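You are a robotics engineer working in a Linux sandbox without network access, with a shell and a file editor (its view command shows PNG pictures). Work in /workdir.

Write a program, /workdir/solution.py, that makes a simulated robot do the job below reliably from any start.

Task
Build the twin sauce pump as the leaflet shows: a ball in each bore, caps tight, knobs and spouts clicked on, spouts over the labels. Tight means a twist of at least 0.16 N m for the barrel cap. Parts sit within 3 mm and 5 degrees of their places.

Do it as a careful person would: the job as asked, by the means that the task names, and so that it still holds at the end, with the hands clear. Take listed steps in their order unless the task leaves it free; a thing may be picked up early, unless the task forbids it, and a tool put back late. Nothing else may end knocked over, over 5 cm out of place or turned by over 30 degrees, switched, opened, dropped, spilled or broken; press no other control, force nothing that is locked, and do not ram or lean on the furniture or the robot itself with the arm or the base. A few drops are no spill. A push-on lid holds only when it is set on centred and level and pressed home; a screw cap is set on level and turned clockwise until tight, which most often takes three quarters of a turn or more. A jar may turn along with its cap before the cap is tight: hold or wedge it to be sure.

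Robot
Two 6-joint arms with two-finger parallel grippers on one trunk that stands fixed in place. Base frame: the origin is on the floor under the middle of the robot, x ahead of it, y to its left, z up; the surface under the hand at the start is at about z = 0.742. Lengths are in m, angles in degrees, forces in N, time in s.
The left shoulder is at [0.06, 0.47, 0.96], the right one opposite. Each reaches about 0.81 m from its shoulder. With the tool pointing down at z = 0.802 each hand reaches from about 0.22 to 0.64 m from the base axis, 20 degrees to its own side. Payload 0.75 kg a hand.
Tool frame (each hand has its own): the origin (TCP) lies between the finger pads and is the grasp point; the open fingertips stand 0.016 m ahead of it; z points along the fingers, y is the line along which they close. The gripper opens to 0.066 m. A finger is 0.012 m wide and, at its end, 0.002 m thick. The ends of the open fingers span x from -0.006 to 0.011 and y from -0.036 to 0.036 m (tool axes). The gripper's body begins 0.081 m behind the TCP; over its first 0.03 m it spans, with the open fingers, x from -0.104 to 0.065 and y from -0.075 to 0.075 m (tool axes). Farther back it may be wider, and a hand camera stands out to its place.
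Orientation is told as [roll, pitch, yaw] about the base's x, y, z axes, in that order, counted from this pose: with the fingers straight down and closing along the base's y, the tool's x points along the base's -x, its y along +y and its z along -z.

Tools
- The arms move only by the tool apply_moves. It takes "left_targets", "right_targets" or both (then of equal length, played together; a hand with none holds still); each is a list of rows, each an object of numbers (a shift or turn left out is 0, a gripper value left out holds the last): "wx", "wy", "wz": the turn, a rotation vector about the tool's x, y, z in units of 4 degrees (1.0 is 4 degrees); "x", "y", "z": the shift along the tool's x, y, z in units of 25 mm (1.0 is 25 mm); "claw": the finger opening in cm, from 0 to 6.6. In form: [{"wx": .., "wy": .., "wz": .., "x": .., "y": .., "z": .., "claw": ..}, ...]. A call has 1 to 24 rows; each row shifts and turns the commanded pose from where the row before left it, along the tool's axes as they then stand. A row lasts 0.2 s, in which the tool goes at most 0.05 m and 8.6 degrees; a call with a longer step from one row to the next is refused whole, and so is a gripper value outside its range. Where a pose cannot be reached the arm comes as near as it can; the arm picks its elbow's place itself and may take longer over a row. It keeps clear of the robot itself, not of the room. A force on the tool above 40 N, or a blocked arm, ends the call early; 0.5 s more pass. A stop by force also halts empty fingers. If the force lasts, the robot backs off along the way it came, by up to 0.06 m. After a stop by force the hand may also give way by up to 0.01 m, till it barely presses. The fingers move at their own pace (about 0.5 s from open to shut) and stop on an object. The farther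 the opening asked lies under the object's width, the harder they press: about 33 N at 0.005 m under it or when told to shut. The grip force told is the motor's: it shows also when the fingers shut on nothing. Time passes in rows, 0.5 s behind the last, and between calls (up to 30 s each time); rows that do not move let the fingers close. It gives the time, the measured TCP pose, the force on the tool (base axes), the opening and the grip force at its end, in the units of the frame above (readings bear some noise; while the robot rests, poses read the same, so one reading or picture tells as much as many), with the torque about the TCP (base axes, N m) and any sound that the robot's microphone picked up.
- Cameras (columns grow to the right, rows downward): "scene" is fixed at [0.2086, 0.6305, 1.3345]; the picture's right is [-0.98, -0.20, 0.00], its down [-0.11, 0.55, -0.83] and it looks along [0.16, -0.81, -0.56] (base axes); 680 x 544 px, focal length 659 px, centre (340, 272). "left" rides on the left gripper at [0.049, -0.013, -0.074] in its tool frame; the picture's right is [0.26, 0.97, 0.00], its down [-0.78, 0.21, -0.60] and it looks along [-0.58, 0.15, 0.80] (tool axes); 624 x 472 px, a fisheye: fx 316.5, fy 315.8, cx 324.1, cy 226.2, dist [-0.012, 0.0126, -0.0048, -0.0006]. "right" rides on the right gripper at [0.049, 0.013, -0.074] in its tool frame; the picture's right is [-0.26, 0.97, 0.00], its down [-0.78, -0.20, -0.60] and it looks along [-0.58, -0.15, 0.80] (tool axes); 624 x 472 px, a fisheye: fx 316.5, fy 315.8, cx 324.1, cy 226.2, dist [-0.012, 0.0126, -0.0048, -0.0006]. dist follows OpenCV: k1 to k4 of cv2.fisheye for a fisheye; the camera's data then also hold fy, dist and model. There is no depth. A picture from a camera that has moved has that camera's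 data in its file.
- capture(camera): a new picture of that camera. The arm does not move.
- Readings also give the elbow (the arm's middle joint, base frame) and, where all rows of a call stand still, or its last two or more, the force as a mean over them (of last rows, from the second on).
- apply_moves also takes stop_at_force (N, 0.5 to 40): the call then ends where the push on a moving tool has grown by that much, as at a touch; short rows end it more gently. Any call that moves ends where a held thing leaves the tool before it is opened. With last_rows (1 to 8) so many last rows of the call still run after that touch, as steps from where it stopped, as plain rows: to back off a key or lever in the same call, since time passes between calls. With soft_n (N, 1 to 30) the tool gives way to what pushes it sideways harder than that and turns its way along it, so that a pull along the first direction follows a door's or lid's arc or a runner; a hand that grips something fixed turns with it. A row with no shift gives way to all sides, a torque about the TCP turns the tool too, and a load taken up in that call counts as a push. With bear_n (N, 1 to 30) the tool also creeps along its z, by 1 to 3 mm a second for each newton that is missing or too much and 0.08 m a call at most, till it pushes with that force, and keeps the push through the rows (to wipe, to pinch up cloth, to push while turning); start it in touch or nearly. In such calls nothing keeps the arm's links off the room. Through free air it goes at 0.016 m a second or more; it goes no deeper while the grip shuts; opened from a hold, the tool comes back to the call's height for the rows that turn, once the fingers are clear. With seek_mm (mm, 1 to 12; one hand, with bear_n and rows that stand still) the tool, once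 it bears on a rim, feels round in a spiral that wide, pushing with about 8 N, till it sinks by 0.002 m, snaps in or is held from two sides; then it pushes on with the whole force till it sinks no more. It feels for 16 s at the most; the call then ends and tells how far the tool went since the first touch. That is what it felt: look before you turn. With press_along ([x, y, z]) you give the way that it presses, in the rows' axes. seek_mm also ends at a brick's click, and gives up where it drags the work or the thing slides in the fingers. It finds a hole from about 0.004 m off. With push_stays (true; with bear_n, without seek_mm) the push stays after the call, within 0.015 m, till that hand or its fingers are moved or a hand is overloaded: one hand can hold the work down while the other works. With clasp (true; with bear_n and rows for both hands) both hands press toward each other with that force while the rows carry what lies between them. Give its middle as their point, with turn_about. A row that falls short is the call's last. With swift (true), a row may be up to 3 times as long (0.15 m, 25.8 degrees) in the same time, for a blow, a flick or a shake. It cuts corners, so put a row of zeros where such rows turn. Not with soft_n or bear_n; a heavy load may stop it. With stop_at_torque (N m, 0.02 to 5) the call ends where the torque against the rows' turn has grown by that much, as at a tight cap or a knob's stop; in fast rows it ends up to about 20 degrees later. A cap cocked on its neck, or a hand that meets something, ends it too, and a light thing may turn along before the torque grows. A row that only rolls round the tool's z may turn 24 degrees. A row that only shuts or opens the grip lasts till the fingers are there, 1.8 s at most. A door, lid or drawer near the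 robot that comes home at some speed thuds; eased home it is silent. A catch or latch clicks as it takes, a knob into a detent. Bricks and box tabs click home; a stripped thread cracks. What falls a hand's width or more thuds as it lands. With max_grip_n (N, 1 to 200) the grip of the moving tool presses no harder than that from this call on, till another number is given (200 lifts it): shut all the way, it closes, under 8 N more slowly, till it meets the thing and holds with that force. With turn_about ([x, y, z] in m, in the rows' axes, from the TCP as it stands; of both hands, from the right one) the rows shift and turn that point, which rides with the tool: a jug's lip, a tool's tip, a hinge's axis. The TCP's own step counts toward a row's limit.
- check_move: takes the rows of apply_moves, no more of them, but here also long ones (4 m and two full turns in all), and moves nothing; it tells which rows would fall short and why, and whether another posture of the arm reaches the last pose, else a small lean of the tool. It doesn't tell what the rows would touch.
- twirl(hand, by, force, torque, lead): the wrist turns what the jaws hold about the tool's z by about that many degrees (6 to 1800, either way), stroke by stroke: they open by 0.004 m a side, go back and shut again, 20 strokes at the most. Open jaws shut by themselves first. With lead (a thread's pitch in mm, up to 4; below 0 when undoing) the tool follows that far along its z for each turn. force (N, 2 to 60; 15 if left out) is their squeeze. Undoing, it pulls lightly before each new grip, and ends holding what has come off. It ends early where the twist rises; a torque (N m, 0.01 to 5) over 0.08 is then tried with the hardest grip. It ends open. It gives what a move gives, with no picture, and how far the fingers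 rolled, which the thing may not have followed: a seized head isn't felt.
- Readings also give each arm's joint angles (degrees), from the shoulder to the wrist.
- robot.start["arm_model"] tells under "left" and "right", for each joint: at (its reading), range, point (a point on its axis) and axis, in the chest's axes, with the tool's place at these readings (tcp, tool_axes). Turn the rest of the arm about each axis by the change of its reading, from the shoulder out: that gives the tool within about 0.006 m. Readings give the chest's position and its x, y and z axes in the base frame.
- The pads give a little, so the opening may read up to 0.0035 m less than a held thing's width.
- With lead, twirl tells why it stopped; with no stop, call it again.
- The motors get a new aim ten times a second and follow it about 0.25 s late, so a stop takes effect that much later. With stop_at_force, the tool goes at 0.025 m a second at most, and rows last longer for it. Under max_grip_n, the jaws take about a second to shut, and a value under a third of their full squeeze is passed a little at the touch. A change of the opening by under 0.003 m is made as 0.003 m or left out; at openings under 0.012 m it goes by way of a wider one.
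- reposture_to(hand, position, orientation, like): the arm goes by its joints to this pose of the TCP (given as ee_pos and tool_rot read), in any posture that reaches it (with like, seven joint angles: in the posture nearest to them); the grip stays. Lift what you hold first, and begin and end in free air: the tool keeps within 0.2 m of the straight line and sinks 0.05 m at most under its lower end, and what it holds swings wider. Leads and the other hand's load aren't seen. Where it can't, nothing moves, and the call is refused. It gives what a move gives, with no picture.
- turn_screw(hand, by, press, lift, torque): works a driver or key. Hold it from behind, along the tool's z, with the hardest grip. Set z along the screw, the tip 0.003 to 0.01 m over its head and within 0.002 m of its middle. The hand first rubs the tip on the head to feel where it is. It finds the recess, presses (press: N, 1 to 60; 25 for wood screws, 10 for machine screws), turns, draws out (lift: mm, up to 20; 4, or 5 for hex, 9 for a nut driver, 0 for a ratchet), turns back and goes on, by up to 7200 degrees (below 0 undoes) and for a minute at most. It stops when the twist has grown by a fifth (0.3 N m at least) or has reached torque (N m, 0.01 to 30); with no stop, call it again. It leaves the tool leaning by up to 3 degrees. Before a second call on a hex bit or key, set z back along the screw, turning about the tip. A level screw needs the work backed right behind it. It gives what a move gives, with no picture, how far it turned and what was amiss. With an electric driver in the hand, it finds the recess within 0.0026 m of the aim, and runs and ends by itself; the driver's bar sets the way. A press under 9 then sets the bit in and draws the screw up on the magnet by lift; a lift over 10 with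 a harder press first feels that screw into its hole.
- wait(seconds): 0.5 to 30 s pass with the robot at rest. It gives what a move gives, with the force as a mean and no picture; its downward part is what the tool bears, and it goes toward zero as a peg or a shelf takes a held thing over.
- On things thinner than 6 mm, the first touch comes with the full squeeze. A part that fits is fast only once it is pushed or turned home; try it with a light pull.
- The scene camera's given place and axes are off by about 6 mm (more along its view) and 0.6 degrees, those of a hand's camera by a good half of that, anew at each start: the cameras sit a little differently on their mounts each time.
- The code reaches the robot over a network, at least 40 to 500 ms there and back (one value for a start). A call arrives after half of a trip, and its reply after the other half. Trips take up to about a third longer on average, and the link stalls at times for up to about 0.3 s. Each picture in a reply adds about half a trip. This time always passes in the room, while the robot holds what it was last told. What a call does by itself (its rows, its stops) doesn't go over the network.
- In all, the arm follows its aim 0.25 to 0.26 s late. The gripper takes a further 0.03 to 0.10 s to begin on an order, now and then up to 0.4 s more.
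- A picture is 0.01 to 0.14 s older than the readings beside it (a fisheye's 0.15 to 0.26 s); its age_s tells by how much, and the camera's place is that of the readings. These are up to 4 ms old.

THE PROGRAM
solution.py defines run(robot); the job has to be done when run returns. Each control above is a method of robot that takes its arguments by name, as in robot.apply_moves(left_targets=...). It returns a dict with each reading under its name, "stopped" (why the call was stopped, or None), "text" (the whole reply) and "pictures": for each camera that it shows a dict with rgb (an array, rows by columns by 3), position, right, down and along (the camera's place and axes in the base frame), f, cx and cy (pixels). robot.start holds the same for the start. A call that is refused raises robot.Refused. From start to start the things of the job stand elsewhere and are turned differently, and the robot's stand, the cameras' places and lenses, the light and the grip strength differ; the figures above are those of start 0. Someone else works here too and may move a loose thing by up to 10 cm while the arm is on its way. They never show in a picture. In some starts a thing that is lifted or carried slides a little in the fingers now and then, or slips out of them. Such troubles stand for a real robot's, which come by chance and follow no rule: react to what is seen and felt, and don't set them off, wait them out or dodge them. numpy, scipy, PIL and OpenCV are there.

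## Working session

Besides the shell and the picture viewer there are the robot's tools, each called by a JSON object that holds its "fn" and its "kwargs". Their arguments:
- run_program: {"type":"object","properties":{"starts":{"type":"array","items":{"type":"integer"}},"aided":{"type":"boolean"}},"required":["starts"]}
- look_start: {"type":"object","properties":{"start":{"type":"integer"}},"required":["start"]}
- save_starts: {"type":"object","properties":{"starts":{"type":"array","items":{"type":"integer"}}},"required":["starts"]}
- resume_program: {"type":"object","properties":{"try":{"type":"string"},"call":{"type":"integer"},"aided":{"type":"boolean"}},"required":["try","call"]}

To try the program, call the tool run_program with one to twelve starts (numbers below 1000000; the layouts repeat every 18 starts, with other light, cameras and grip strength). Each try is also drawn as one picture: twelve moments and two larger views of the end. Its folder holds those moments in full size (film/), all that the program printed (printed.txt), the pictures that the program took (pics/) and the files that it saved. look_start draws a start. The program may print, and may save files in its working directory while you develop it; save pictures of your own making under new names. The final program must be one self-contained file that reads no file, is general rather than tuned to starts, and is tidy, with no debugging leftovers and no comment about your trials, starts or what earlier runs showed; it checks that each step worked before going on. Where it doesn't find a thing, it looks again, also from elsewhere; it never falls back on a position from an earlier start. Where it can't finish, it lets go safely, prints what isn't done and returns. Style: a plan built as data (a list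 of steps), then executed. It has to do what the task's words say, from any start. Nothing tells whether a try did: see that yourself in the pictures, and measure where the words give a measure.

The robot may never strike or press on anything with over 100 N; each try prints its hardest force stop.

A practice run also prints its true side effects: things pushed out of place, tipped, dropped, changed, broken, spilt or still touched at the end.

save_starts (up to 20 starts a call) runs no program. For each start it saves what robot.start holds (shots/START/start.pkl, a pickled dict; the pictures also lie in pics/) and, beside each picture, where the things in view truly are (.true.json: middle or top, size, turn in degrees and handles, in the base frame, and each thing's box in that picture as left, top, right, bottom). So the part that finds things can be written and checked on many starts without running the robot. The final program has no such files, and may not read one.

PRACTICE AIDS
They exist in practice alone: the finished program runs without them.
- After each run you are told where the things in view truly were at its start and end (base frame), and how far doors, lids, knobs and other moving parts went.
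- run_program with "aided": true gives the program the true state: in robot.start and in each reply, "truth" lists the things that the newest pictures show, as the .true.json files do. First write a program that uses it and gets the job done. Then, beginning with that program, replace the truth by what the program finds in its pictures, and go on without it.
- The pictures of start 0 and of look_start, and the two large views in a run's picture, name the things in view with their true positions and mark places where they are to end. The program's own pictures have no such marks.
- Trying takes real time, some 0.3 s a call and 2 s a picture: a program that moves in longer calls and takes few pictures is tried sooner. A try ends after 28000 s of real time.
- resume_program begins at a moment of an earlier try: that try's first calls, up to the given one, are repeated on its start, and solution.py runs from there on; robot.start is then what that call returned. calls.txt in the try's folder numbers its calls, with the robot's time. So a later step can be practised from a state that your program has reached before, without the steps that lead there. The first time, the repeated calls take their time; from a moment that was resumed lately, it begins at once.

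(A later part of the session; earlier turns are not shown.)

```bash
cd /workdir && ls && wc -l src/*.py && cat src/i_builder.py
```

```text
build.py
dev
pics
runs
shots
solution.py
src
start0
tmp
   101 src/a_geometry.py
   111 src/b_shapes.py
    94 src/c_models.py
   226 src/d_vision.py
   104 src/d_z_search.py
   273 src/e_arm.py
    84 src/f_room.py
   222 src/g_grips.py
   286 src/h_station.py
   512 src/i_builder.py
    62 src/j_plan.py
  2075 total

# ---------------------------------------------------------------------------------------------
# Building
# ---------------------------------------------------------------------------------------------

HOVER = 26 * MM             # a part waits this far above the place where it first touches
CARRY = 55 * MM             # a part is lifted this high before it is carried off
RETRY_OFFSETS = np.array([(0, 0, 0), (0, 0, 0), (0, 0.8, 0), (0, -0.8, 0), (0.8, 0, 0), (-0.8, 0, 0)]) * MM
# How a part may have slid or hinged in the fingers, along and about the tool's axes.
SLIPS = [np.zeros(6)] + [sign * spread_of(*slip) for sign in (-1, 1) for slip in
                         (((5, 0, 0), 0), ((0, 0, 5), 0), ((0, 0, 12), 0), (0, (0, 8, 0)), (0, (0, 18, 0)))]
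SPOUT_TURNS = np.array([0, 7, -7, 14, -14, 21, -21, 30, -30]) * DEG
PINCH_FORCES, TOP_FORCES = (8, 12, 16, 20), (12, 17, 21, 24, 27)
SCREW_FORCE = 11
PITCH = 3 * MM
# Twists on a cap as the wrist reads them (N m), with up to 0.15 of its own friction in them.
FREE_TWIST, FIRM_TWIST, HARD_TWIST = 0.2, 0.31, 0.42


@dataclass(frozen=True)
class Seat:
    """A part's place on the pump, with the heights of its foot there."""
    kind: Kind
    x: float
    y: float
    entries: tuple      # where it has to find a hole or a rod
    rest: float         # where it comes to rest when it is set on
    home: float         # where it is in the end
    base: "Seat" = None     # the seat of a loose part that it comes to lie on

    def pose(self, height):
        return pose(np.array([self.x, self.y, height]) * MM)


class Builder:
    """Takes the parts, builds them in and checks them."""

    def __init__(self, robot):
        self.station = Station(robot)
        self.arms = self.station.arms
        self.held = None
        self.seated = {}            # the part on each seat
        self.fastened = set()
        self.doubted = set()        # seats that need another look

    # Handling a part

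    def grasp(self, arm, part, tool):
        """Comes down round a part from above and shuts the jaws on it."""
        kind = part.kind
        arm.jaws(gape(kind))
        arm.approach(raised(tool, part.top + 8 * MM - part.place[2]), HOLD, 10 * MM)
        arm.lower(tool, HOLD, 9 * MM, 7 * MM)
        if arm.height(HOLD) > placed(tool, HOLD)[2] + (2.5 if kind is BALL else 4.5) * MM:
            raise Trouble(f"the fingers do not get down beside the {kind.name}")
        self.shut(arm, part)

    def shut(self, arm, part):
        arm.jaws(0, part.kind.squeeze)
        if not self.holds(arm, part):
            raise Trouble(f"the jaws miss the {part.kind.name}")
        load = inverse(arm.tool) @ part.pose
        arm.load = pose(-placed(load, part.kind.grip * Z)[1] * Y) @ load

    def holds(self, arm, part):
        return -4 * MM < arm.opening - part.kind.width < 2 * MM

    def take(self, arm, part, grip):
        """Looks at a part and takes it; False if it lies so differently that the grip has to be chosen anew."""
        expected = part.pose
        arm.jaws(gape(part.kind, 15 * MM))
        self.station.go(arm, raised(expected @ grip, part.top + OVER - part.place[2]))
        if not self.station.sight(part, arm.look()) and not part.sure:
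            self.station.parts.remove(part)
            found = self.station.seek(part.kind, part.middle, part.tumbled)
            found.sure = np.linalg.norm(found.middle - part.middle) < 8 * MM
            return False
        change = between(expected @ grip, part.pose @ grip)
        if np.linalg.norm(change[:3]) > 6 * MM or np.linalg.norm(change[3:]) > 7 * DEG:
            return False
        part.sure = False
        self.grasp(arm, part, part.pose @ grip)
        self.held = part
        arm.rise(arm.load[:3, 3], CARRY + part.pose[2, 3])
        return True

    def measure(self, arm, part, base=None):
        """Finds in a picture how the held part sits in the fingers, where the pump is and whether a base is on it."""
        kind, station, view = part.kind, self.station, arm.look()
        if not self.holds(arm, part):
            raise Trouble(f"the {kind.name} has slipped")
        if kind is not BALL:
            frame, hold = arm.tool @ arm.load, arm.tool @ pose(HOLD)

            def fitted(guess, spread, reaches):
                return fit_shape(kind.shape, guess, [view], spread_about(guess, hold, spread), reaches, station.others(part))

            guesses = [hold @ nudge(slip) @ inverse(hold) @ frame for slip in SLIPS]
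            guesses += [frame @ spun(by * Z) for by in SPOUT_TURNS[1:] if kind is SPOUT]
            guesses += [frame @ pose(by * MM * Z) for by in (20, 30, 40) if kind is PLUNGER]
            kept = fitted(frame, spread_of((1.2, 0.3, 0.8), (0.5, 1.5, 1.5)), (5, 4, 3, 2, 2))
            slid = max((fitted(guess, spread_of((2.5, 0.4, 2.5), (0.7, 5, 4)), (10, 8, 6, 4, 3, 2, 2)) for guess in guesses),
                       key=lambda fit: fit.match)
            fit = slid if slid.match > kept.match + (0.25 if kind.shape.ragged else 0.1) else kept
            if fit.match < 0.4:
                raise Trouble(f"the {kind.name} sits askew in the fingers")
            arm.load = inverse(arm.tool) @ fit.pose
        lay, part.pose = part.pose, arm.tool @ arm.load
        station.track_pump(view)
        if base and self.sits(base, base.home, view) is False:
            self.doubted.add(base)
        part.pose = lay

    def hover(self, arm, part, goal, base=None):
        """Carries the held part to a pose and measures it there."""
        self.station.go(arm, goal @ inverse(arm.load), part)
        self.measure(arm, part, base)

    def release(self, arm, part, top):
        """Opens the jaws and lifts them clear of what reaches up to the top."""
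        arm.jaws(gape(part.kind, 5 * MM))
        self.held = arm.load = None
        arm.rise(HOLD, top + OVER - 8 * MM)

    def put_down(self, arm, part, goal):
        """Puts the held part on the table. One that is still tilted is rolled onto its foot."""
        kind, tilt = part.kind, angle(goal[:3, 2], Z)
        goal = kind.grounded(levelled(goal, kind.grip * Z) if tilt < 15 * DEG else goal)
        self.hover(arm, part, raised(goal, 35 * MM))
        tool, foot = goal @ inverse(arm.load), arm.load[:3, 3]
        arm.approach(raised(tool, 8 * MM), foot)
        arm.lower(raised(tool, -1 * MM), foot, 5 * MM, 4 * MM, steered=False)
        part.pose = arm.tool @ arm.load
        if 15 * DEG < tilt < TIPPING_TILT + 12 * DEG:
            self.roll_up(arm, part)
        part.pose, part.tumbled = kind.grounded(part.pose), part.tumbled or tilt > 15 * DEG
        self.release(arm, part, part.top)

    def roll_up(self, arm, part):
        """Loosens the grip till the part hinges in it, and leads it over its rim onto its foot."""
        up = part.pose[:3, 2]
        hinge = unit(np.cross(up, Z))
        rim = part.pose[:3, 3] + part.kind.width / 2 * np.cross(up, hinge)
        arm.jaws(0, 4)
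        start = arm.tool_at(arm.wish)
        reach = placed(arm.tool, HOLD) - rim
        turns = np.linspace(0, part.tilt - 8 * DEG, 10)[1:]
        arm.follow([arm.joints_for(pose(turn(hinge * by) @ reach - reach - MM * Z) @ start) for by in turns], rest=1)
        part.pose = pose(rim) @ spun(hinge * part.tilt) @ pose(-rim) @ part.pose

    def set_aside(self, arm, part):
        """Lifts the held part clear and puts it back on the table where it was, or else upright on a free spot."""
        kind, room, foot = part.kind, self.station.room(part), arm.load[:3, 3]
        arm.rise(foot, max(arm.height(foot), room.summit(placed(arm.tool, foot), kind.width / 2) + HOVER))
        goals = [spot.frame @ spun(heading * Z) for spot in self.station.spots(room, kind, 0) for heading in HEADINGS]
        goals += [part.pose] if abs((kind.grounded(part.pose) - part.pose)[2, 3]) < 6 * MM else []
        costs = [effort(arm, room, kind, goal @ inverse(arm.load), 35 * MM) + 5 * np.linalg.norm((goal - part.pose)[:3, 3])
                 for goal in goals]
        if min(costs) == np.inf:
            raise Trouble(f"there is no place to put the {kind.name}")
        self.put_down(arm, part, goals[np.argmin(costs)])

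    def let_go(self, arm):
        """Sets down whatever is in the jaws right where it is, opens them and lifts them clear."""
        if self.held and arm.opening > 3 * MM:
            with suppress(Trouble):
                arm.lower(raised(arm.tool_at(arm.wish), 8 * MM - arm.height(HOLD)), HOLD, 8 * MM, 3 * MM, 6 * MM, steered=False)
        self.held = arm.load = None
        arm.jaws(min(max(arm.opening + 12 * MM, 30 * MM), WIDEST))
        place = placed(arm.tool, HOLD)
        arm.rise(HOLD, max(place[2], self.station.room().summit(place, 30 * MM) + OVER))

    def recover(self, seat):
        """After trouble, gets the hand empty and clear, and finds the pump and a lost part again."""
        station, arm, part = self.station, self.station.working, self.held
        if arm is None:
            return
        if arm.force:
            arm.bear(HOLD, 0)
        if part and self.holds(arm, part):
            with suppress(Trouble):
                self.set_aside(arm, part)
        place, lost = placed(arm.tool, HOLD), self.held
        if lost:
            station.parts.remove(lost)
        self.let_go(arm)
        station.review_pump()
        if lost and isinstance(seat, Seat) and lost.kind is seat.kind:
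            station.parts.append(lost)
            self.seat(lost, seat, seat.pose(seat.rest))
            if self.confirm(seat, seat.rest):
                return
            station.parts.remove(self.seated.pop(seat))
        if lost:
            station.seek(lost.kind, place, tumbled=True)

    # Getting a part to the pump

    def loose(self, seat):
        """The loose parts that fit a seat, those on its own side first."""
        parts = [part for part in self.station.parts if part.kind is seat.kind and not part.built]
        return sorted(parts, key=lambda part: -part.place[1] * seat.y)

    def site(self, room, seat):
        part = Part(seat.kind, self.station.pump @ seat.pose(seat.rest))
        return Site.of(room, part, (seat.entries[0] - seat.rest) * MM + HOVER)

    def next_move(self, part, seat):
        """The move that brings a part to its seat or nearer to that, and whether it is the last one."""
        room, kind = self.station.room(part), part.kind
        start, end = Site.finest(room, part, self.arms), self.site(room, seat)
        if part.lying:
            spots = self.station.spots(room, kind, np.hypot(kind.grip, kind.width / 2))
            move, onward = righting(self.arms, start, spots, onward_to(self.arms, end)), onward_to_righting(self.arms)
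        else:
            spots = self.station.spots(room, kind, kind.grip)
            move, onward = direct(self.arms, start, end), onward_to(self.arms, end)
        best = cheapest([move, relay(self.arms, start, spots, onward)]) if move.cost > RELAY_COST + 1.5 else move
        return best, best is move and not part.lying

    def carry_out(self, part, move):
        """Takes the part as the move says; gives the pose that it is to go to, or None."""
        grip = inverse(part.pose) @ move.taking
        if not self.take(move.arm, part, grip):
            return None
        goal = move.setting @ inverse(grip)
        if part.kind is BALL:
            upright = levelled(goal, BALL.grip * Z)
            move.arm.load, goal = move.arm.load @ inverse(goal) @ upright, upright
        return goal

    def fetch(self, seat):
        """Takes a part so that it can go to the seat, by way of the table where that is needed."""
        part = None
        for _ in range(10):
            if not self.loose(seat):
                self.station.seek(seat.kind, self.station.pump[:3, 3], tumbled=True)
            for part in sorted(self.loose(seat), key=lambda other: other is not part):
                move, last = self.next_move(part, seat)
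                if move.cost < np.inf:
                    break
            else:
                raise Trouble(f"no hand gets at the {seat.kind.name}")
            goal = self.carry_out(part, move)
            if goal is not None and last:
                return move.arm, part, inverse(self.station.pump) @ goal
            if goal is not None:
                self.put_down(move.arm, part, goal)
        raise Trouble(f"the {seat.kind.name} does not come to hand")

    def slide_on(self, arm, part, seat, on_pump):
        """Lowers the held part from above its seat; tells whether it has gone on."""
        foot, arm.snapped = arm.load[:3, 3], False

        def tool(height):
            return raised(self.station.pump @ on_pump, (max(height, seat.rest) - seat.rest) * MM) @ inverse(arm.load)

        arm.approach(tool(seat.entries[0] + 3), foot, 5 * MM)
        if all(arm.lower(tool(entry + 3), foot, 12 * MM, 6 * MM) and arm.lower(tool(entry - 4), foot, 3.5 * MM, 4 * MM)
               for entry in seat.entries):
            arm.lower(tool(seat.rest), foot, 12 * MM, 5 * MM, steered=False)
        if part.kind is BALL or arm.height(foot) > (seat.rest + 4) * MM:
            return self.holds(arm, part) and arm.height(foot) < (seat.rest + 4) * MM
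        self.measure(arm, part)
        frame = arm.tool @ arm.load
        return frame[2, 3] < (seat.rest + 4.5) * MM and angle(frame[:3, 2], Z) < 8 * DEG

    def insert(self, seat):
        """Fetches a part and lowers it onto its seat; the hand still holds it there."""
        station, base = self.station, seat.base
        if base and (base in self.doubted or base not in self.seated):
            self.set_on(base)
            base = None if base in self.doubted else base
        arm, part, on_pump = self.fetch(seat)
        for offset in RETRY_OFFSETS:
            self.hover(arm, part, raised(station.pump @ on_pump, (seat.entries[0] - seat.rest) * MM + HOVER), base)
            if base in self.doubted:
                raise Trouble(f"the {base.kind.name} is not seen on its rod")
            if effort(arm, station.room(part), part.kind, station.pump @ on_pump @ inverse(arm.load), 0) == np.inf:
                break
            if self.slide_on(arm, part, seat, pose(offset) @ on_pump):
                self.seat(part, seat, on_pump)
                return arm, part
            arm.rise(arm.load[:3, 3], seat.entries[0] * MM + HOVER)
        raise Trouble(f"the {seat.kind.name} does not go on")

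    def seat(self, part, seat, on_pump):
        part.pose, part.built, part.tumbled = self.station.pump @ on_pump, True, False
        self.seated[seat], self.held = part, None

    def column(self, seat):
        """The height of all that stands on a seat's place."""
        return max(seat.entries[0] * MM, self.seated[seat].top)

    # Fastening

    def press(self, arm, seat, point, forces):
        """Presses harder and harder till the part snaps in."""
        for force in forces:
            if not arm.snapped:
                arm.bear(point, force)
        arm.bear(point, 0)
        if arm.snapped:
            self.fastened.add(seat)
            self.seated[seat].pose[2, 3] = seat.home * MM

    def press_on_top(self, seat):
        """Presses a part home with the fingertips, one on each side of its middle."""
        part = self.seated[seat]
        top, opening = (21 * MM, 20 * MM) if part.kind is SPOUT else (part.kind.height, 12 * MM)
        site = Site(self.station.room(part), part.kind, part.pose @ pose((top + 3.5 * MM) * Z), 40 * MM)
        headings = (0, len(HEADINGS) // 2) if part.kind is SPOUT else range(len(HEADINGS))
        move = cheapest(Move(strain(lean) + site.efforts(arm, lean)[k], arm, site.tool(k, lean))
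                        for lean in LEANS[:7] for arm in self.arms for k in headings)
        if move.cost == np.inf:
            raise Trouble(f"no hand gets on top of the {part.kind.name}")
        arm = move.arm
        self.station.go(arm, raised(move.taking, 40 * MM))
        arm.jaws(opening)
        arm.snapped = False
        arm.approach(raised(move.taking, 6 * MM), PAD, 10 * MM)
        arm.lower(raised(move.taking, -3 * MM), PAD, 4 * MM, 4 * MM, steered=False)
        self.press(arm, seat, PAD, TOP_FORCES)
        arm.rise(HOLD, self.column(seat) + OVER)

    def aim_spout(self, seat):
        """Turns a spout that is on its outlet till it points over its label."""
        station, part = self.station, self.seated[seat]
        move = direct(self.arms, Site.of(station.room(part), part), self.site(station.room(part), seat))
        if move.cost == np.inf:
            raise Trouble("no hand can turn the spout")
        arm = move.arm
        arm.jaws(gape(SPOUT))
        station.go(arm, raised(move.taking, part.top + OVER - part.place[2]))
        self.grasp(arm, part, move.taking)
        self.square(arm, part)
        self.release(arm, part, self.column(seat))

    def square(self, arm, part):
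        """Turns the held spout on its outlet till it is square with the pump."""
        for _ in range(4):
            skew = yaw(inverse(self.station.pump) @ arm.tool @ arm.load)
            if abs(skew) < 1.5 * DEG:
                return
            arm.swivel(arm.load[:3, 3], -skew)
            self.measure(arm, part)

    def stroke(self, arm, axis, span):
        """Turns the held cap clockwise under a push; gives how far it turned and whether it came tight."""
        arm.bear(HOLD, SCREW_FORCE)
        centre, turned, twists = arm.tool, 0, [0, 0, 0]
        while turned < span - DEG:
            step = min(span - turned, (15 if twists[-1] < FREE_TWIST else 5) * DEG)
            if np.hypot(*(placed(arm.tool, axis) - placed(centre, axis))[:2]) > 2 * MM:
                arm.steer(swivelled(centre, axis, -turned), axis)
            arm.swivel(axis, -step, max(0, placed(arm.tool_at(arm.wish), axis)[2] - arm.height(axis)))
            turned += step
            twists.append(arm.torque)
            if twists[-1] > HARD_TWIST or min(twists[-3:]) > FIRM_TWIST:
                arm.swivel(axis, twists[-1] / STIFFNESS[5])
                return turned, True
        return turned, False

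    def tighten(self, seat):
        """Screws a cap down stroke by stroke, till it is tight."""
        station, part = self.station, self.seated[seat]
        over = self.column(seat) + 15 * MM - part.place[2]
        site = Site.of(station.room(part), part, over)
        arm, lean, indices = longest_stroke(self.arms, site)
        if arm is None:
            raise Trouble(f"no hand can turn the {part.kind.name}")
        axis = HOLD if lean else HOLD * Z       # an upright hand turns by its last joint alone
        first = pose(axes=site.tool(indices[0], lean)[:3, :3]) @ pose(-axis)
        arm.jaws(gape(part.kind, 8 * MM))
        station.go(arm, raised(pose(part.place) @ first, over))
        total = 0
        while total < 1200 * DEG:
            view = arm.look()
            station.track_pump(view)
            station.track_by(part, view)
            self.grasp(arm, part, pose(part.place) @ first)
            turned, tight = self.stroke(arm, axis, (len(indices) - 1) * HEADINGS[1])
            total += turned
            part.pose[2, 3] = max(seat.home * MM, part.pose[2, 3] - turned / (2 * np.pi) * PITCH)
            arm.bear(HOLD, 0)
            arm.jaws(gape(part.kind, 8 * MM))
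            arm.load = None
            if tight:
                arm.rise(HOLD, self.column(seat) + 20 * MM)
                self.fastened.add(seat)
                return
            lifted = raised(pose(part.place) @ first, 18 * MM)
            backs = np.linspace(-turned, 0, int(turned / HEADINGS[1]) + 2)
            arm.follow([arm.joints_for(swivelled(lifted, axis, by)) for by in backs], rest=3)
        raise Trouble(f"the {part.kind.name} does not get tight")

    # Checking

    def inspect(self, seat, height):
        """Pictures of a seat: first from where the hand is, then from other sides."""
        station, place = self.station, placed(self.station.pump @ seat.pose(height), seat.kind.shape.middle)
        if seat.kind is BALL:
            yield from filter(None, (station.peer_down(place, distance) for distance in (0.2, 0.23)))
            return
        if station.working:
            yield station.working.look()
        yield from filter(None, (station.peer(place, 0.2, lean * DEG) for lean in (10, 30)))

    def sits(self, seat, height, view):
        """Whether the picture shows the part on its seat at this height; None if the seat is hidden."""
        part, guess = self.seated[seat], self.station.pump @ seat.pose(height)
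        if part.kind is BALL:
            return ball_in_bore(view, guess, seat.entries[0] * MM - 2.5 * MM, seat.x == BARREL_X)
        others = self.station.others(part)
        fit = max((fit_shape(part.kind.shape, guess @ spun(by * Z), [view], spread_of((1, 1, 2), (1, 1, 4)), (8, 6, 4, 3, 2, 2), others)
                   for by in (SPOUT_TURNS if part.kind is SPOUT else [0])), key=lambda fit: fit.match)
        if fit.count < 30:
            return None
        if fit.match < 0.45 or fit.pose[2, 3] > guess[2, 3] + (3 if seat in self.fastened else 5) * MM:
            return False
        part.pose = guess @ spun(yaw(inverse(guess) @ fit.pose) * Z) if part.kind is SPOUT else guess
        return True

    def confirm(self, seat, height):
        """Looks, from several sides if need be, whether the part is on its seat at this height."""
        for view in self.inspect(seat, height):
            self.station.track_pump(view)
            if self.sits(seat, height, view):
                return True
        return False

    def check(self, seat, height):
        """Makes sure of a seat. A part that isn't seen there counts as loose again, and is then looked for."""
        station, part = self.station, self.seated[seat]
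        if self.confirm(seat, height):
            return
        if part.kind is BALL:
            try:
                station.seek(BALL, part.middle, tumbled=False)
            except Trouble:
                return          # it is nowhere else, so it is in the bore
            station.parts.remove(self.seated.pop(seat))
        elif seat in self.fastened:
            self.fastened.remove(seat)
        else:
            self.seated.pop(seat).built = False
        self.doubted.discard(seat)
        raise Trouble(f"the {part.kind.name} is not seen in its place")

    # The steps

    def get_ready(self, seats):
        self.station.survey([seat.kind for seat in seats if seat.kind is not PLUNGER])

    def make_room(self, seats):
        """Brings forward the parts that the pump will hem in once it has grown."""
        station = self.station
        planned = [Part(seat.kind, station.pump @ seat.pose(seat.home)) for seat in seats]
        for part in [part for part in station.parts if not part.built and part.kind is not PLUNGER]:
            last = max(k for k, seat in enumerate(seats) if seat.kind is part.kind)
            for _ in range(3):
                if part not in station.parts:
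                    break
                start = Site.finest(station.room(part), part, self.arms)
                later = station.room(part, *[other for other in station.parts if other.kind is PLUNGER], planned=planned[:last])
                if Site.of(later, part).easiest(self.arms).cost <= start.easiest(self.arms).cost + RELAY_COST:
                    break
                spots = station.spots(station.room(part, planned=planned[:last]), part.kind, part.kind.grip)
                move = relay(self.arms, start, spots, onward_to(self.arms, self.site(later, seats[last])))
                goal = self.carry_out(part, move) if move.cost < np.inf else None
                if goal is not None:
                    self.put_down(move.arm, part, goal)

    def set_on(self, seat):
        if seat not in self.seated:
            arm, part = self.insert(seat)
            self.release(arm, part, self.column(seat))
        self.check(seat, seat.home)

    def click_on(self, seat):
        if seat not in self.seated:
            arm, part = self.insert(seat)
            if part.kind is SPOUT:
                self.square(arm, part)
            self.press(arm, seat, arm.load[:3, 3], PINCH_FORCES)
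            self.release(arm, part, self.column(seat))
        if seat not in self.fastened:
            self.check(seat, seat.rest)
            self.press_on_top(seat)
        self.check(seat, seat.home)
        if seat not in self.fastened:
            raise Trouble(f"the {seat.kind.name} does not click")
        for _ in range(3):
            if abs(yaw(inverse(self.station.pump) @ self.seated[seat].pose)) < 3 * DEG:
                return
            self.aim_spout(seat)
            self.check(seat, seat.home)
        raise Trouble("the spout does not turn over its label")

    def screw_on(self, seat):
        if seat not in self.seated:
            arm, part = self.insert(seat)
            self.release(arm, part, self.column(seat))
            self.check(seat, seat.rest)
        if seat not in self.fastened:
            self.tighten(seat)
        self.check(seat, seat.home)

    def finish(self, _):
        if self.station.working:
            self.station.park(self.station.working)
```

```bash
cd /workdir && cat src/h_station.py src/j_plan.py
```

```text
# ---------------------------------------------------------------------------------------------
# The station as the robot knows it
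# ---------------------------------------------------------------------------------------------

HOLDER_X, HOLDER_Y, STAND_TOP, HOLDER_TOP = 120 * MM, 245 * MM, 12 * MM, 33 * MM
HOLDERS = [(HOLDER_X, side * HOLDER_Y, 19 * MM, HOLDER_TOP) for side in (-1, 1)]
HOLDER_SHAPE = Shape(cores=[post(12, 28, 19, x / MM, y / MM) for x, y, _, _ in HOLDERS])
# The two stands, and the next station's cups and leaflet.
FIXED_BLOCKS = [(0.122, 0.195, 0.023, 0.073, STAND_TOP), (0.122, -0.195, 0.023, 0.073, STAND_TOP),
                (0, -0.6, 0.155, 0.258, 0.08), (0.4, -0.7, 0.213, 0.3, LEAFLET_TOP)]
ON_TABLE = (GRID[..., 0] > -0.215) & (np.abs(GRID[..., 1]) < 0.322)
SPOTS = np.array([(x, y, 0) for x in np.arange(-0.15, 0.07, 0.015) for y in np.arange(-0.255, 0.26, 0.015)])
TRUNK_FRONT, TRUNK_TOP = 0.123, -0.128      # the edge of the robot's own platform, from a shoulder
# Poses of the left hand (the right one mirrors them). Lookouts: x, y in the base frame, heading,
# lean. Pump views: heading from the line of the arm, lean, roll, distance. Survey: x, y on the mat.
LOOKOUTS = [(0.30, 0.13, -10, 10), (0.36, 0.10, -35, 18), (0.28, 0.04, 0, 25), (0.38, 0.22, -50, 15)]
PUMP_VIEWS = [(0, 20, 0, 0.28), (25, 25, 0, 0.26), (55, 30, 0, 0.26), (30, 20, -60, 0.24), (0, 15, -80, 0.24),
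              (0, 45, 0, 0.30), (-35, 30, 0, 0.24), (-10, 20, 70, 0.24), (0, 5, 0, 0.22)]
SURVEY = [(-0.14, 0.08), (-0.14, 0.24), (0.02, 0.26), (0.17, 0.25), (0.17, 0.08)]
MOST_SEARCHES = 12


class Station:
    """The two arms, the parts and the free room between them."""

    def __init__(self, robot):
        self.arms = [Arm(robot, name) for name in ("left", "right")]
        self.pump = pose()
        self.parts = [Part(PLUNGER, pose((x, y, STAND_TOP))) for x, y, _, _ in HOLDERS]
        self.leaflet = (-0.3, 0.3)
        self.working = None         # the arm that is over the table
        self.searches = 0

    def room(self, *without, planned=()):
        """The room as it is but for some parts, and with some that are yet to be built in."""
        parts = [part for part in [*self.parts, *planned] if part not in without]
        posts = HOLDERS + PUMP.posts(self.pump) + [post for part in parts for post in part.kind.shape.posts(part.pose)]
        plate = (*self.pump[:2, 3], 0.056, 0.09, 0.006)
        shoulder = max((arm.base for arm in self.arms if arm.sightings), key=lambda base: base[0])
        trunk = (shoulder[0] - 0.2, 0, 0.2 + TRUNK_FRONT, 1, shoulder[2] + TRUNK_TOP)
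        return Room(posts, FIXED_BLOCKS + [plate, trunk], self.leaflet)

    def spots(self, room, kind, height, count=12):
        """Free places on the mat where a part may be put down, spread as widely as they go."""
        gaps = room.gaps(SPOTS) - (62 * MM if kind is SPOUT else kind.width / 2 + 24 * MM)
        free = SPOTS[gaps >= min(0, np.sort(gaps)[-4])]
        chosen = [free[np.linalg.norm(free - [-0.1, 0, 0], axis=1).argmin()]]
        while len(chosen) < min(count, len(free)):
            chosen.append(free[np.linalg.norm(free[:, None] - chosen, axis=2).min(1).argmax()])
        return [Site(room, kind, pose(place + height * Z), kind.height + OVER - height) for place in chosen]

    # Moving about

    def park(self, arm):
        rest = pointing(arm.base * [1, 1, 0] + [0.21, -arm.side * 0.05, 0.28], 0)
        if len(arm.sightings):
            arm.travel(self.room().route(arm, rest))
        else:
            arm.travel(arm.swing(arm.joints, arm.joints_for(rest)))

    def go(self, arm, goal, held=None):
        """Moves a hand through free air, with the other one out of its way."""
        if self.working not in (None, arm):
            self.park(self.working)
        self.working = arm
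        load = placed(arm.load, held.kind.shape.skin) if held else None
        arm.travel(self.room(held).route(arm, goal, load), rest=3)

    def vantage(self, arm, target, distance, heading, lean=0.0, roll=0.0):
        """A free pose that looks at the target, leaning as little more as needed; or None."""
        room = self.room()
        for more in np.arange(0, 45, 5) * DEG:
            goal = arm.facing(target, distance, heading, lean + more, roll)
            if arm.slack(goal) > 2 * DEG and room.clearance(goal, arm.opening) > 0.02 and placed(goal, PAD)[2] > 0.04:
                return goal
        return None

    def peer(self, target, distance, lean=0.0):
        """A picture of the target by the arm that gets there best, or None."""
        for arm in sorted(self.arms, key=lambda arm: np.linalg.norm(arm.base - target) - 0.1 * (arm is self.working)):
            for heading in (arm.heading(target), 0):
                goal = self.vantage(arm, target, distance, heading, lean)
                if goal is not None:
                    self.go(arm, goal)
                    return arm.look()
        return None

    def peer_down(self, target, distance):
        """A picture from straight above the target, or None."""
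        room, moves = self.room(), []
        for arm in self.arms:
            for heading in HEADINGS:
                goal = arm.facing(target, distance, heading, 0)
                goal = pose(target, aligning(placed(goal, arm.mount()[:3, 3]) - target, Z)) @ pose(-target) @ goal
                if arm.slack(goal) > 2 * DEG and room.clearance(goal, arm.opening) > 0.015:
                    moves.append(Move(np.abs(arm.joints_for(goal) - arm.wish).max() + 3 * (arm is not self.working), arm, goal))
        move = cheapest(moves)
        if move.arm:
            self.go(move.arm, move.taking)
            return move.arm.look()
        return None

    # Calibrating

    def sight_pump(self, arm, view, guess, spread):
        view.locate(arm.tool_at(view.joints), arm.mount())
        fit = fit_shape(PUMP, guess, [view], spread, (10, 8, 6, 4, 3, 2, 2))
        if fit.match < 0.72 or fit.count < 280:
            return False
        arm.sightings.append((view.joints, view.camera, fit))
        arm.calibrate()
        return True

    def find_pump(self, arm):
        """Finds the hand's fingers and then the pump, from lookouts high above the table."""
        views = []
        for x, y, heading, lean in LOOKOUTS:
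            goal = pointing([x, arm.side * y, 0.27], arm.side * heading * DEG, lean * DEG)
            arm.travel(arm.swing(arm.joints, arm.joints_for(goal)), rest=3)
            views.append(arm.look())
            if len(views) < 2:
                continue
            arm.fingers = fit_fingers([arm.first_picture] + [view.picture for view in views], arm.nominal_mount)
            arm.errors[12:18] = between(arm.fingers.pose, pose())
            found = []
            for view in views:
                view.locate(view.tool, arm.mount())
                found.append((*find_labels(view, np.array([0.4, 0, 0.005]), 0.22, np.arange(-14, 15, 2) * DEG), view))
            for merit, guess, view in sorted(found, key=lambda entry: -entry[0]):
                if arm.fingers.match > 0.6 and merit > 0.2 and self.sight_pump(arm, view, guess, spread_of(20, 6)):
                    return
        raise Trouble(f"the {arm.name} camera does not find the pump")

    def calibrate(self, arm):
        """Looks at the pump from many sides, and then over the arm's half of the mat."""
        self.find_pump(arm)
        self.working, views = arm, []
        middle = 30 * MM * Z
        wishes = [(middle, distance, arm.heading(middle) + arm.side * heading * DEG, lean * DEG, arm.side * roll * DEG)
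                  for heading, lean, roll, distance in PUMP_VIEWS]
        wishes += [(np.array([x, arm.side * y, 0]), 0.33, -arm.side * 10 * DEG) for x, y in SURVEY]
        for wish in wishes:
            goal = self.vantage(arm, *wish)
            if goal is None:
                continue
            self.go(arm, goal)
            views.append(arm.look())
            guess = pose()
            if len(arm.sightings) < 4:
                merit, found = find_labels(views[-1], np.array([-0.047, 0, 0.005]), 0.05, np.arange(-8, 9, 2) * DEG)
                guess = found if merit > 0.3 else guess
            self.sight_pump(arm, views[-1], guess, spread_of(12, 4))
        if len(arm.sightings) < 5:
            raise Trouble(f"the {arm.name} camera does not see the pump well enough")
        for view in views:
            view.locate(arm.tool_at(view.joints), arm.mount())
        self.park(arm)
        self.working = None
        return views

    # Keeping track of things

    def search(self, kinds, views, tumbled=False):
        """The likeliest parts of these kinds on the free table (a kind for each part), with their likeness."""
        room = self.room()
        free = ON_TABLE & (room.gaps(GRID.reshape(-1, 3)).reshape(ON_TABLE.shape) > 4 * MM)
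        candidates = []
        for kind in dict.fromkeys(kinds):
            anyhow, shape = tumbled or kind is SPOUT, kind.shape
            count, reach, spacing = (4, 0.55 * shape.span + 3 * MM, 3 * MM) if anyhow else (7, 0.4 * kind.width + 3 * MM, 1.5 * MM)
            if kind is BALL:
                count, spacing = 7, 1.5 * MM
            for place in likely_places(kind, views, free, len(kinds) + 4):
                seen_in = best_views(views, place + kind.width / 2 * Z, 0.7 * shape.span, count)
                guesses = [pose(place) @ rest for rest in kind.rests[:None if anyhow else 1]]
                (merit, frame), = locate(kind, guesses, seen_in, reach, spacing)
                candidates.append((merit, Part(kind, frame, anyhow)))
        wanted, found = list(kinds), []
        for merit, part in sorted(candidates, key=lambda candidate: -candidate[0]):
            apart = all(np.hypot(*(part.middle - other.middle)[:2]) > (part.kind.width + other.kind.width) / 2 for _, other in found)
            clear = room.gaps(np.array([part.middle, part.place]) * [1, 1, 0]).min() > min(0.4 * part.kind.width, 10 * MM)
            if part.kind in wanted and apart and clear:
                wanted.remove(part.kind)
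                found.append((merit, part))
        return found

    def survey(self, kinds):
        """Calibrates the arms, and finds the leaflet and the loose parts."""
        self.park(self.arms[1])
        views = [view for arm in self.arms for view in self.calibrate(arm)]
        self.leaflet = find_leaflet(views)
        for looks in (("red", "yellow"), ("dark", "light"), ("shiny",)):
            self.parts += [part for _, part in self.search([kind for kind in kinds if kind.look in looks], views)]

    def seek(self, kind, near, tumbled):
        """Looks for a part that is not where it was thought to be: near that place, then all over the table."""
        self.searches += 1
        if self.searches > MOST_SEARCHES:
            raise Trouble(f"it is no use to look for the {kind.name} again")
        for arm in self.arms:
            arm.jaws(WIDEST)
        views, found = [], []
        close = [near * [1, 1, 0] + shift for shift in 0.07 * np.array([X, Y, -X, -Y])]
        halves = [[np.array([x, side * y, 0]) for x, y in SURVEY] for side in sorted((1, -1), key=lambda side: -side * near[1])]
        for targets, distance in ((close, 0.24), (halves[0], 0.3), (halves[1], 0.3)):
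            views += [view for view in (self.peer(target, distance) for target in targets) if view]
            found = self.search([kind], views, tumbled) if views else []
            if found and found[0][0] > 0.55:
                break
        if not found or found[0][0] < 0.33:
            raise Trouble(f"a {kind.name} is not to be found")
        self.parts.append(found[0][1])
        return found[0][1]

    def others(self, part):
        """The shapes that may hide a part, or the pump if no part is named."""
        fixed = [(HOLDER_SHAPE, pose())] + ([(PUMP, self.pump)] if part else [])
        return fixed + [(other.kind.shape, other.pose) for other in self.parts if other is not part]

    def sight(self, part, view):
        """Measures a part that stands free in a close picture; tells whether it is there."""
        kind, shape, others = part.kind, part.kind.shape, self.others(part)
        if kind is BALL:
            (merit, frame), = locate(kind, [part.pose], [view], 14 * MM, 0.5 * MM)
            part.pose = frame if merit > 0.5 else part.pose
            return merit > 0.5

        def share(fit):
            """The match, lessened where much of the outline is hidden."""
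            return fit.match * min(1, fit.count / (0.5 * len(shape.outline(placed(inverse(fit.pose), view.eye))[0])))

        guesses = [part.pose] + [pose(part.middle * [1, 1, 0]) @ rest for rest in kind.rests if part.tumbled]
        if shape.ragged:
            guesses = [frame for merit, frame in locate(kind, guesses, [view], 14 * MM, 1 * MM) if merit > 0.25]
        elif part.tumbled or kind is not PLUNGER:
            guesses = [part.pose] + [frame for _, frame in locate(kind, guesses, [view], 24 * MM, 2 * MM, 10 if part.tumbled else 4)]
        spread = spread_of((2, 2, 1), (5, 5, 8 if part.tumbled else 0.01))
        fit = max((fit_shape(shape, guess, [view], spread_about(guess, pose(placed(guess, shape.middle)), spread),
                             (8, 6, 4, 3, 2, 2), others) for guess in guesses), key=share, default=None)
        if fit is None or share(fit) < (0.3 if kind is PLUNGER else 0.5):
            return False
        part.pose = fit.pose
        if part.tilt < 9 * DEG:
            spread = spread_of((2, 2, 0.5), (0.1, 0.1, 3 if kind is SPOUT else 0.01))
            part.pose = fit_shape(shape, levelled(part.pose, shape.middle), [view], spread, (3, 2, 2), others).pose
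        return True

    def move_pump(self, frame):
        """Notes a new pose of the pump and of all that is built in."""
        frame = raised(levelled(frame), -frame[2, 3])
        for part in self.parts:
            if part.built:
                part.pose = frame @ inverse(self.pump) @ part.pose
        self.pump = frame

    def track_pump(self, view):
        """Follows the pump, which stands loose on the mat; tells whether the picture shows it."""
        others = self.others(None)
        fit = fit_shape(PUMP, self.pump, [view], spread_of((3, 3, 0.3), (0.1, 0.1, 2)), (6, 4, 3, 2, 2), others)
        if fit.count < 150:
            return False
        if fit.match < 0.5:
            _, labelled = find_labels(view, self.pump[:3, 3], 0.18, np.arange(-30, 31, 2) * DEG)
            guesses = [self.pump @ pose(shift) for shift in 8 * MM * np.array([X, Y, -X, -Y])] + [labelled] * (labelled is not None)
            fit = max((fit_shape(PUMP, guess, [view], spread_of((8, 8, 4), (1, 1, 3)), (10, 8, 6, 4, 3, 2, 2), others)
                       for guess in guesses), key=lambda fit: fit.match * (fit.count >= 150))
            if fit.match < 0.5:
                return False
        self.move_pump(fit.pose)
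        return True

    def track_by(self, part, view):
        """Follows the pump by a part that is built in, where a picture shows little else."""
        expected = part.pose
        self.sight(part, view)
        shift, part.pose = (part.pose - expected)[:3, 3], expected
        self.move_pump(pose(shift) @ self.pump)

    def review_pump(self):
        """Steps back to see where the pump stands now."""
        for distance, lean in ((0.27, 10), (0.3, 30)):
            view = self.peer(placed(self.pump, 30 * MM * Z), distance, lean * DEG)
            if view and self.track_pump(view):
                return

# ---------------------------------------------------------------------------------------------
# The plan, in the leaflet's order
# ---------------------------------------------------------------------------------------------

SIDES = {"red": SIDE_Y, "yellow": -SIDE_Y}      # ketchup and mustard
ROD_TOP = 152.0
BALL_SEATS = [Seat(BALL, x, y, (rim + 2,), rim + 2, 12) for y in SIDES.values()
              for x, rim in ((BARREL_X, BARREL_TOP), (OUTLET_X, OUTLET_TOP))]
SPOUT_SEATS = [Seat(SPOUT, OUTLET_X, y, (OUTLET_TOP,), 40, 38) for y in SIDES.values()]
PLUNGER_SEATS = [Seat(PLUNGER, BARREL_X, y, (BARREL_TOP,), 30, 30) for y in SIDES.values()]
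CAP_SEATS = [Seat(CAPS[colour], BARREL_X, y, (ROD_TOP, BARREL_TOP + 2), 80, 74) for colour, y in SIDES.items()]
SPRING_SEATS = [Seat(SPRING, BARREL_X, y, (ROD_TOP,), 91, 91) for y in SIDES.values()]
COLLAR_SEATS = [Seat(COLLARS[colour], BARREL_X, y, (ROD_TOP,), 127, 127, spring)
                for (colour, y), spring in zip(SIDES.items(), SPRING_SEATS)]
KNOB_SEATS = [Seat(KNOB, BARREL_X, collar.y, (ROD_TOP,), 144, 143, collar) for collar in COLLAR_SEATS]
TALL_SEATS = PLUNGER_SEATS + CAP_SEATS + SPRING_SEATS + COLLAR_SEATS + KNOB_SEATS
SEATS = BALL_SEATS + SPOUT_SEATS + TALL_SEATS


def steps_for(verb, action, seats):
    return [(f"{verb} the {seat.kind.name} at x = {seat.x:.0f}, y = {seat.y:.0f} mm", action, seat) for seat in seats]


PLAN = [
    ("find the pump and the parts", Builder.get_ready, SEATS),
    *steps_for("put in", Builder.set_on, BALL_SEATS),
    *steps_for("click on", Builder.click_on, SPOUT_SEATS),
    ("bring forward the parts behind the pump", Builder.make_room, TALL_SEATS),
    *steps_for("put in", Builder.set_on, PLUNGER_SEATS),
    *steps_for("screw on", Builder.screw_on, CAP_SEATS),
    *steps_for("put on", Builder.set_on, SPRING_SEATS + COLLAR_SEATS),
    *steps_for("click on", Builder.click_on, KNOB_SEATS),
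    ("take the hands away", Builder.finish, SEATS),
]
ATTEMPTS = 4


def carry_through(robot, builder, step):
    """Does a step, anew after trouble; tells whether it worked."""
    text, action, subject = step
    for _ in range(ATTEMPTS):
        try:
            action(builder, subject)
            return True
        except (Trouble, robot.Refused) as trouble:
            print(f"Trouble with '{text}': {trouble}")
        try:
            builder.recover(subject)
        except (Trouble, robot.Refused) as trouble:
            print(f"Trouble in backing off: {trouble}")
    return False


def run(robot):
    builder = Builder(robot)
    for number, step in enumerate(PLAN):
        if not carry_through(robot, builder, step):
            carry_through(robot, builder, PLAN[-1])
            print("Not done:", "; ".join(text for text, _, _ in PLAN[number:-1]))
            return
    print("The pump is built.")
```

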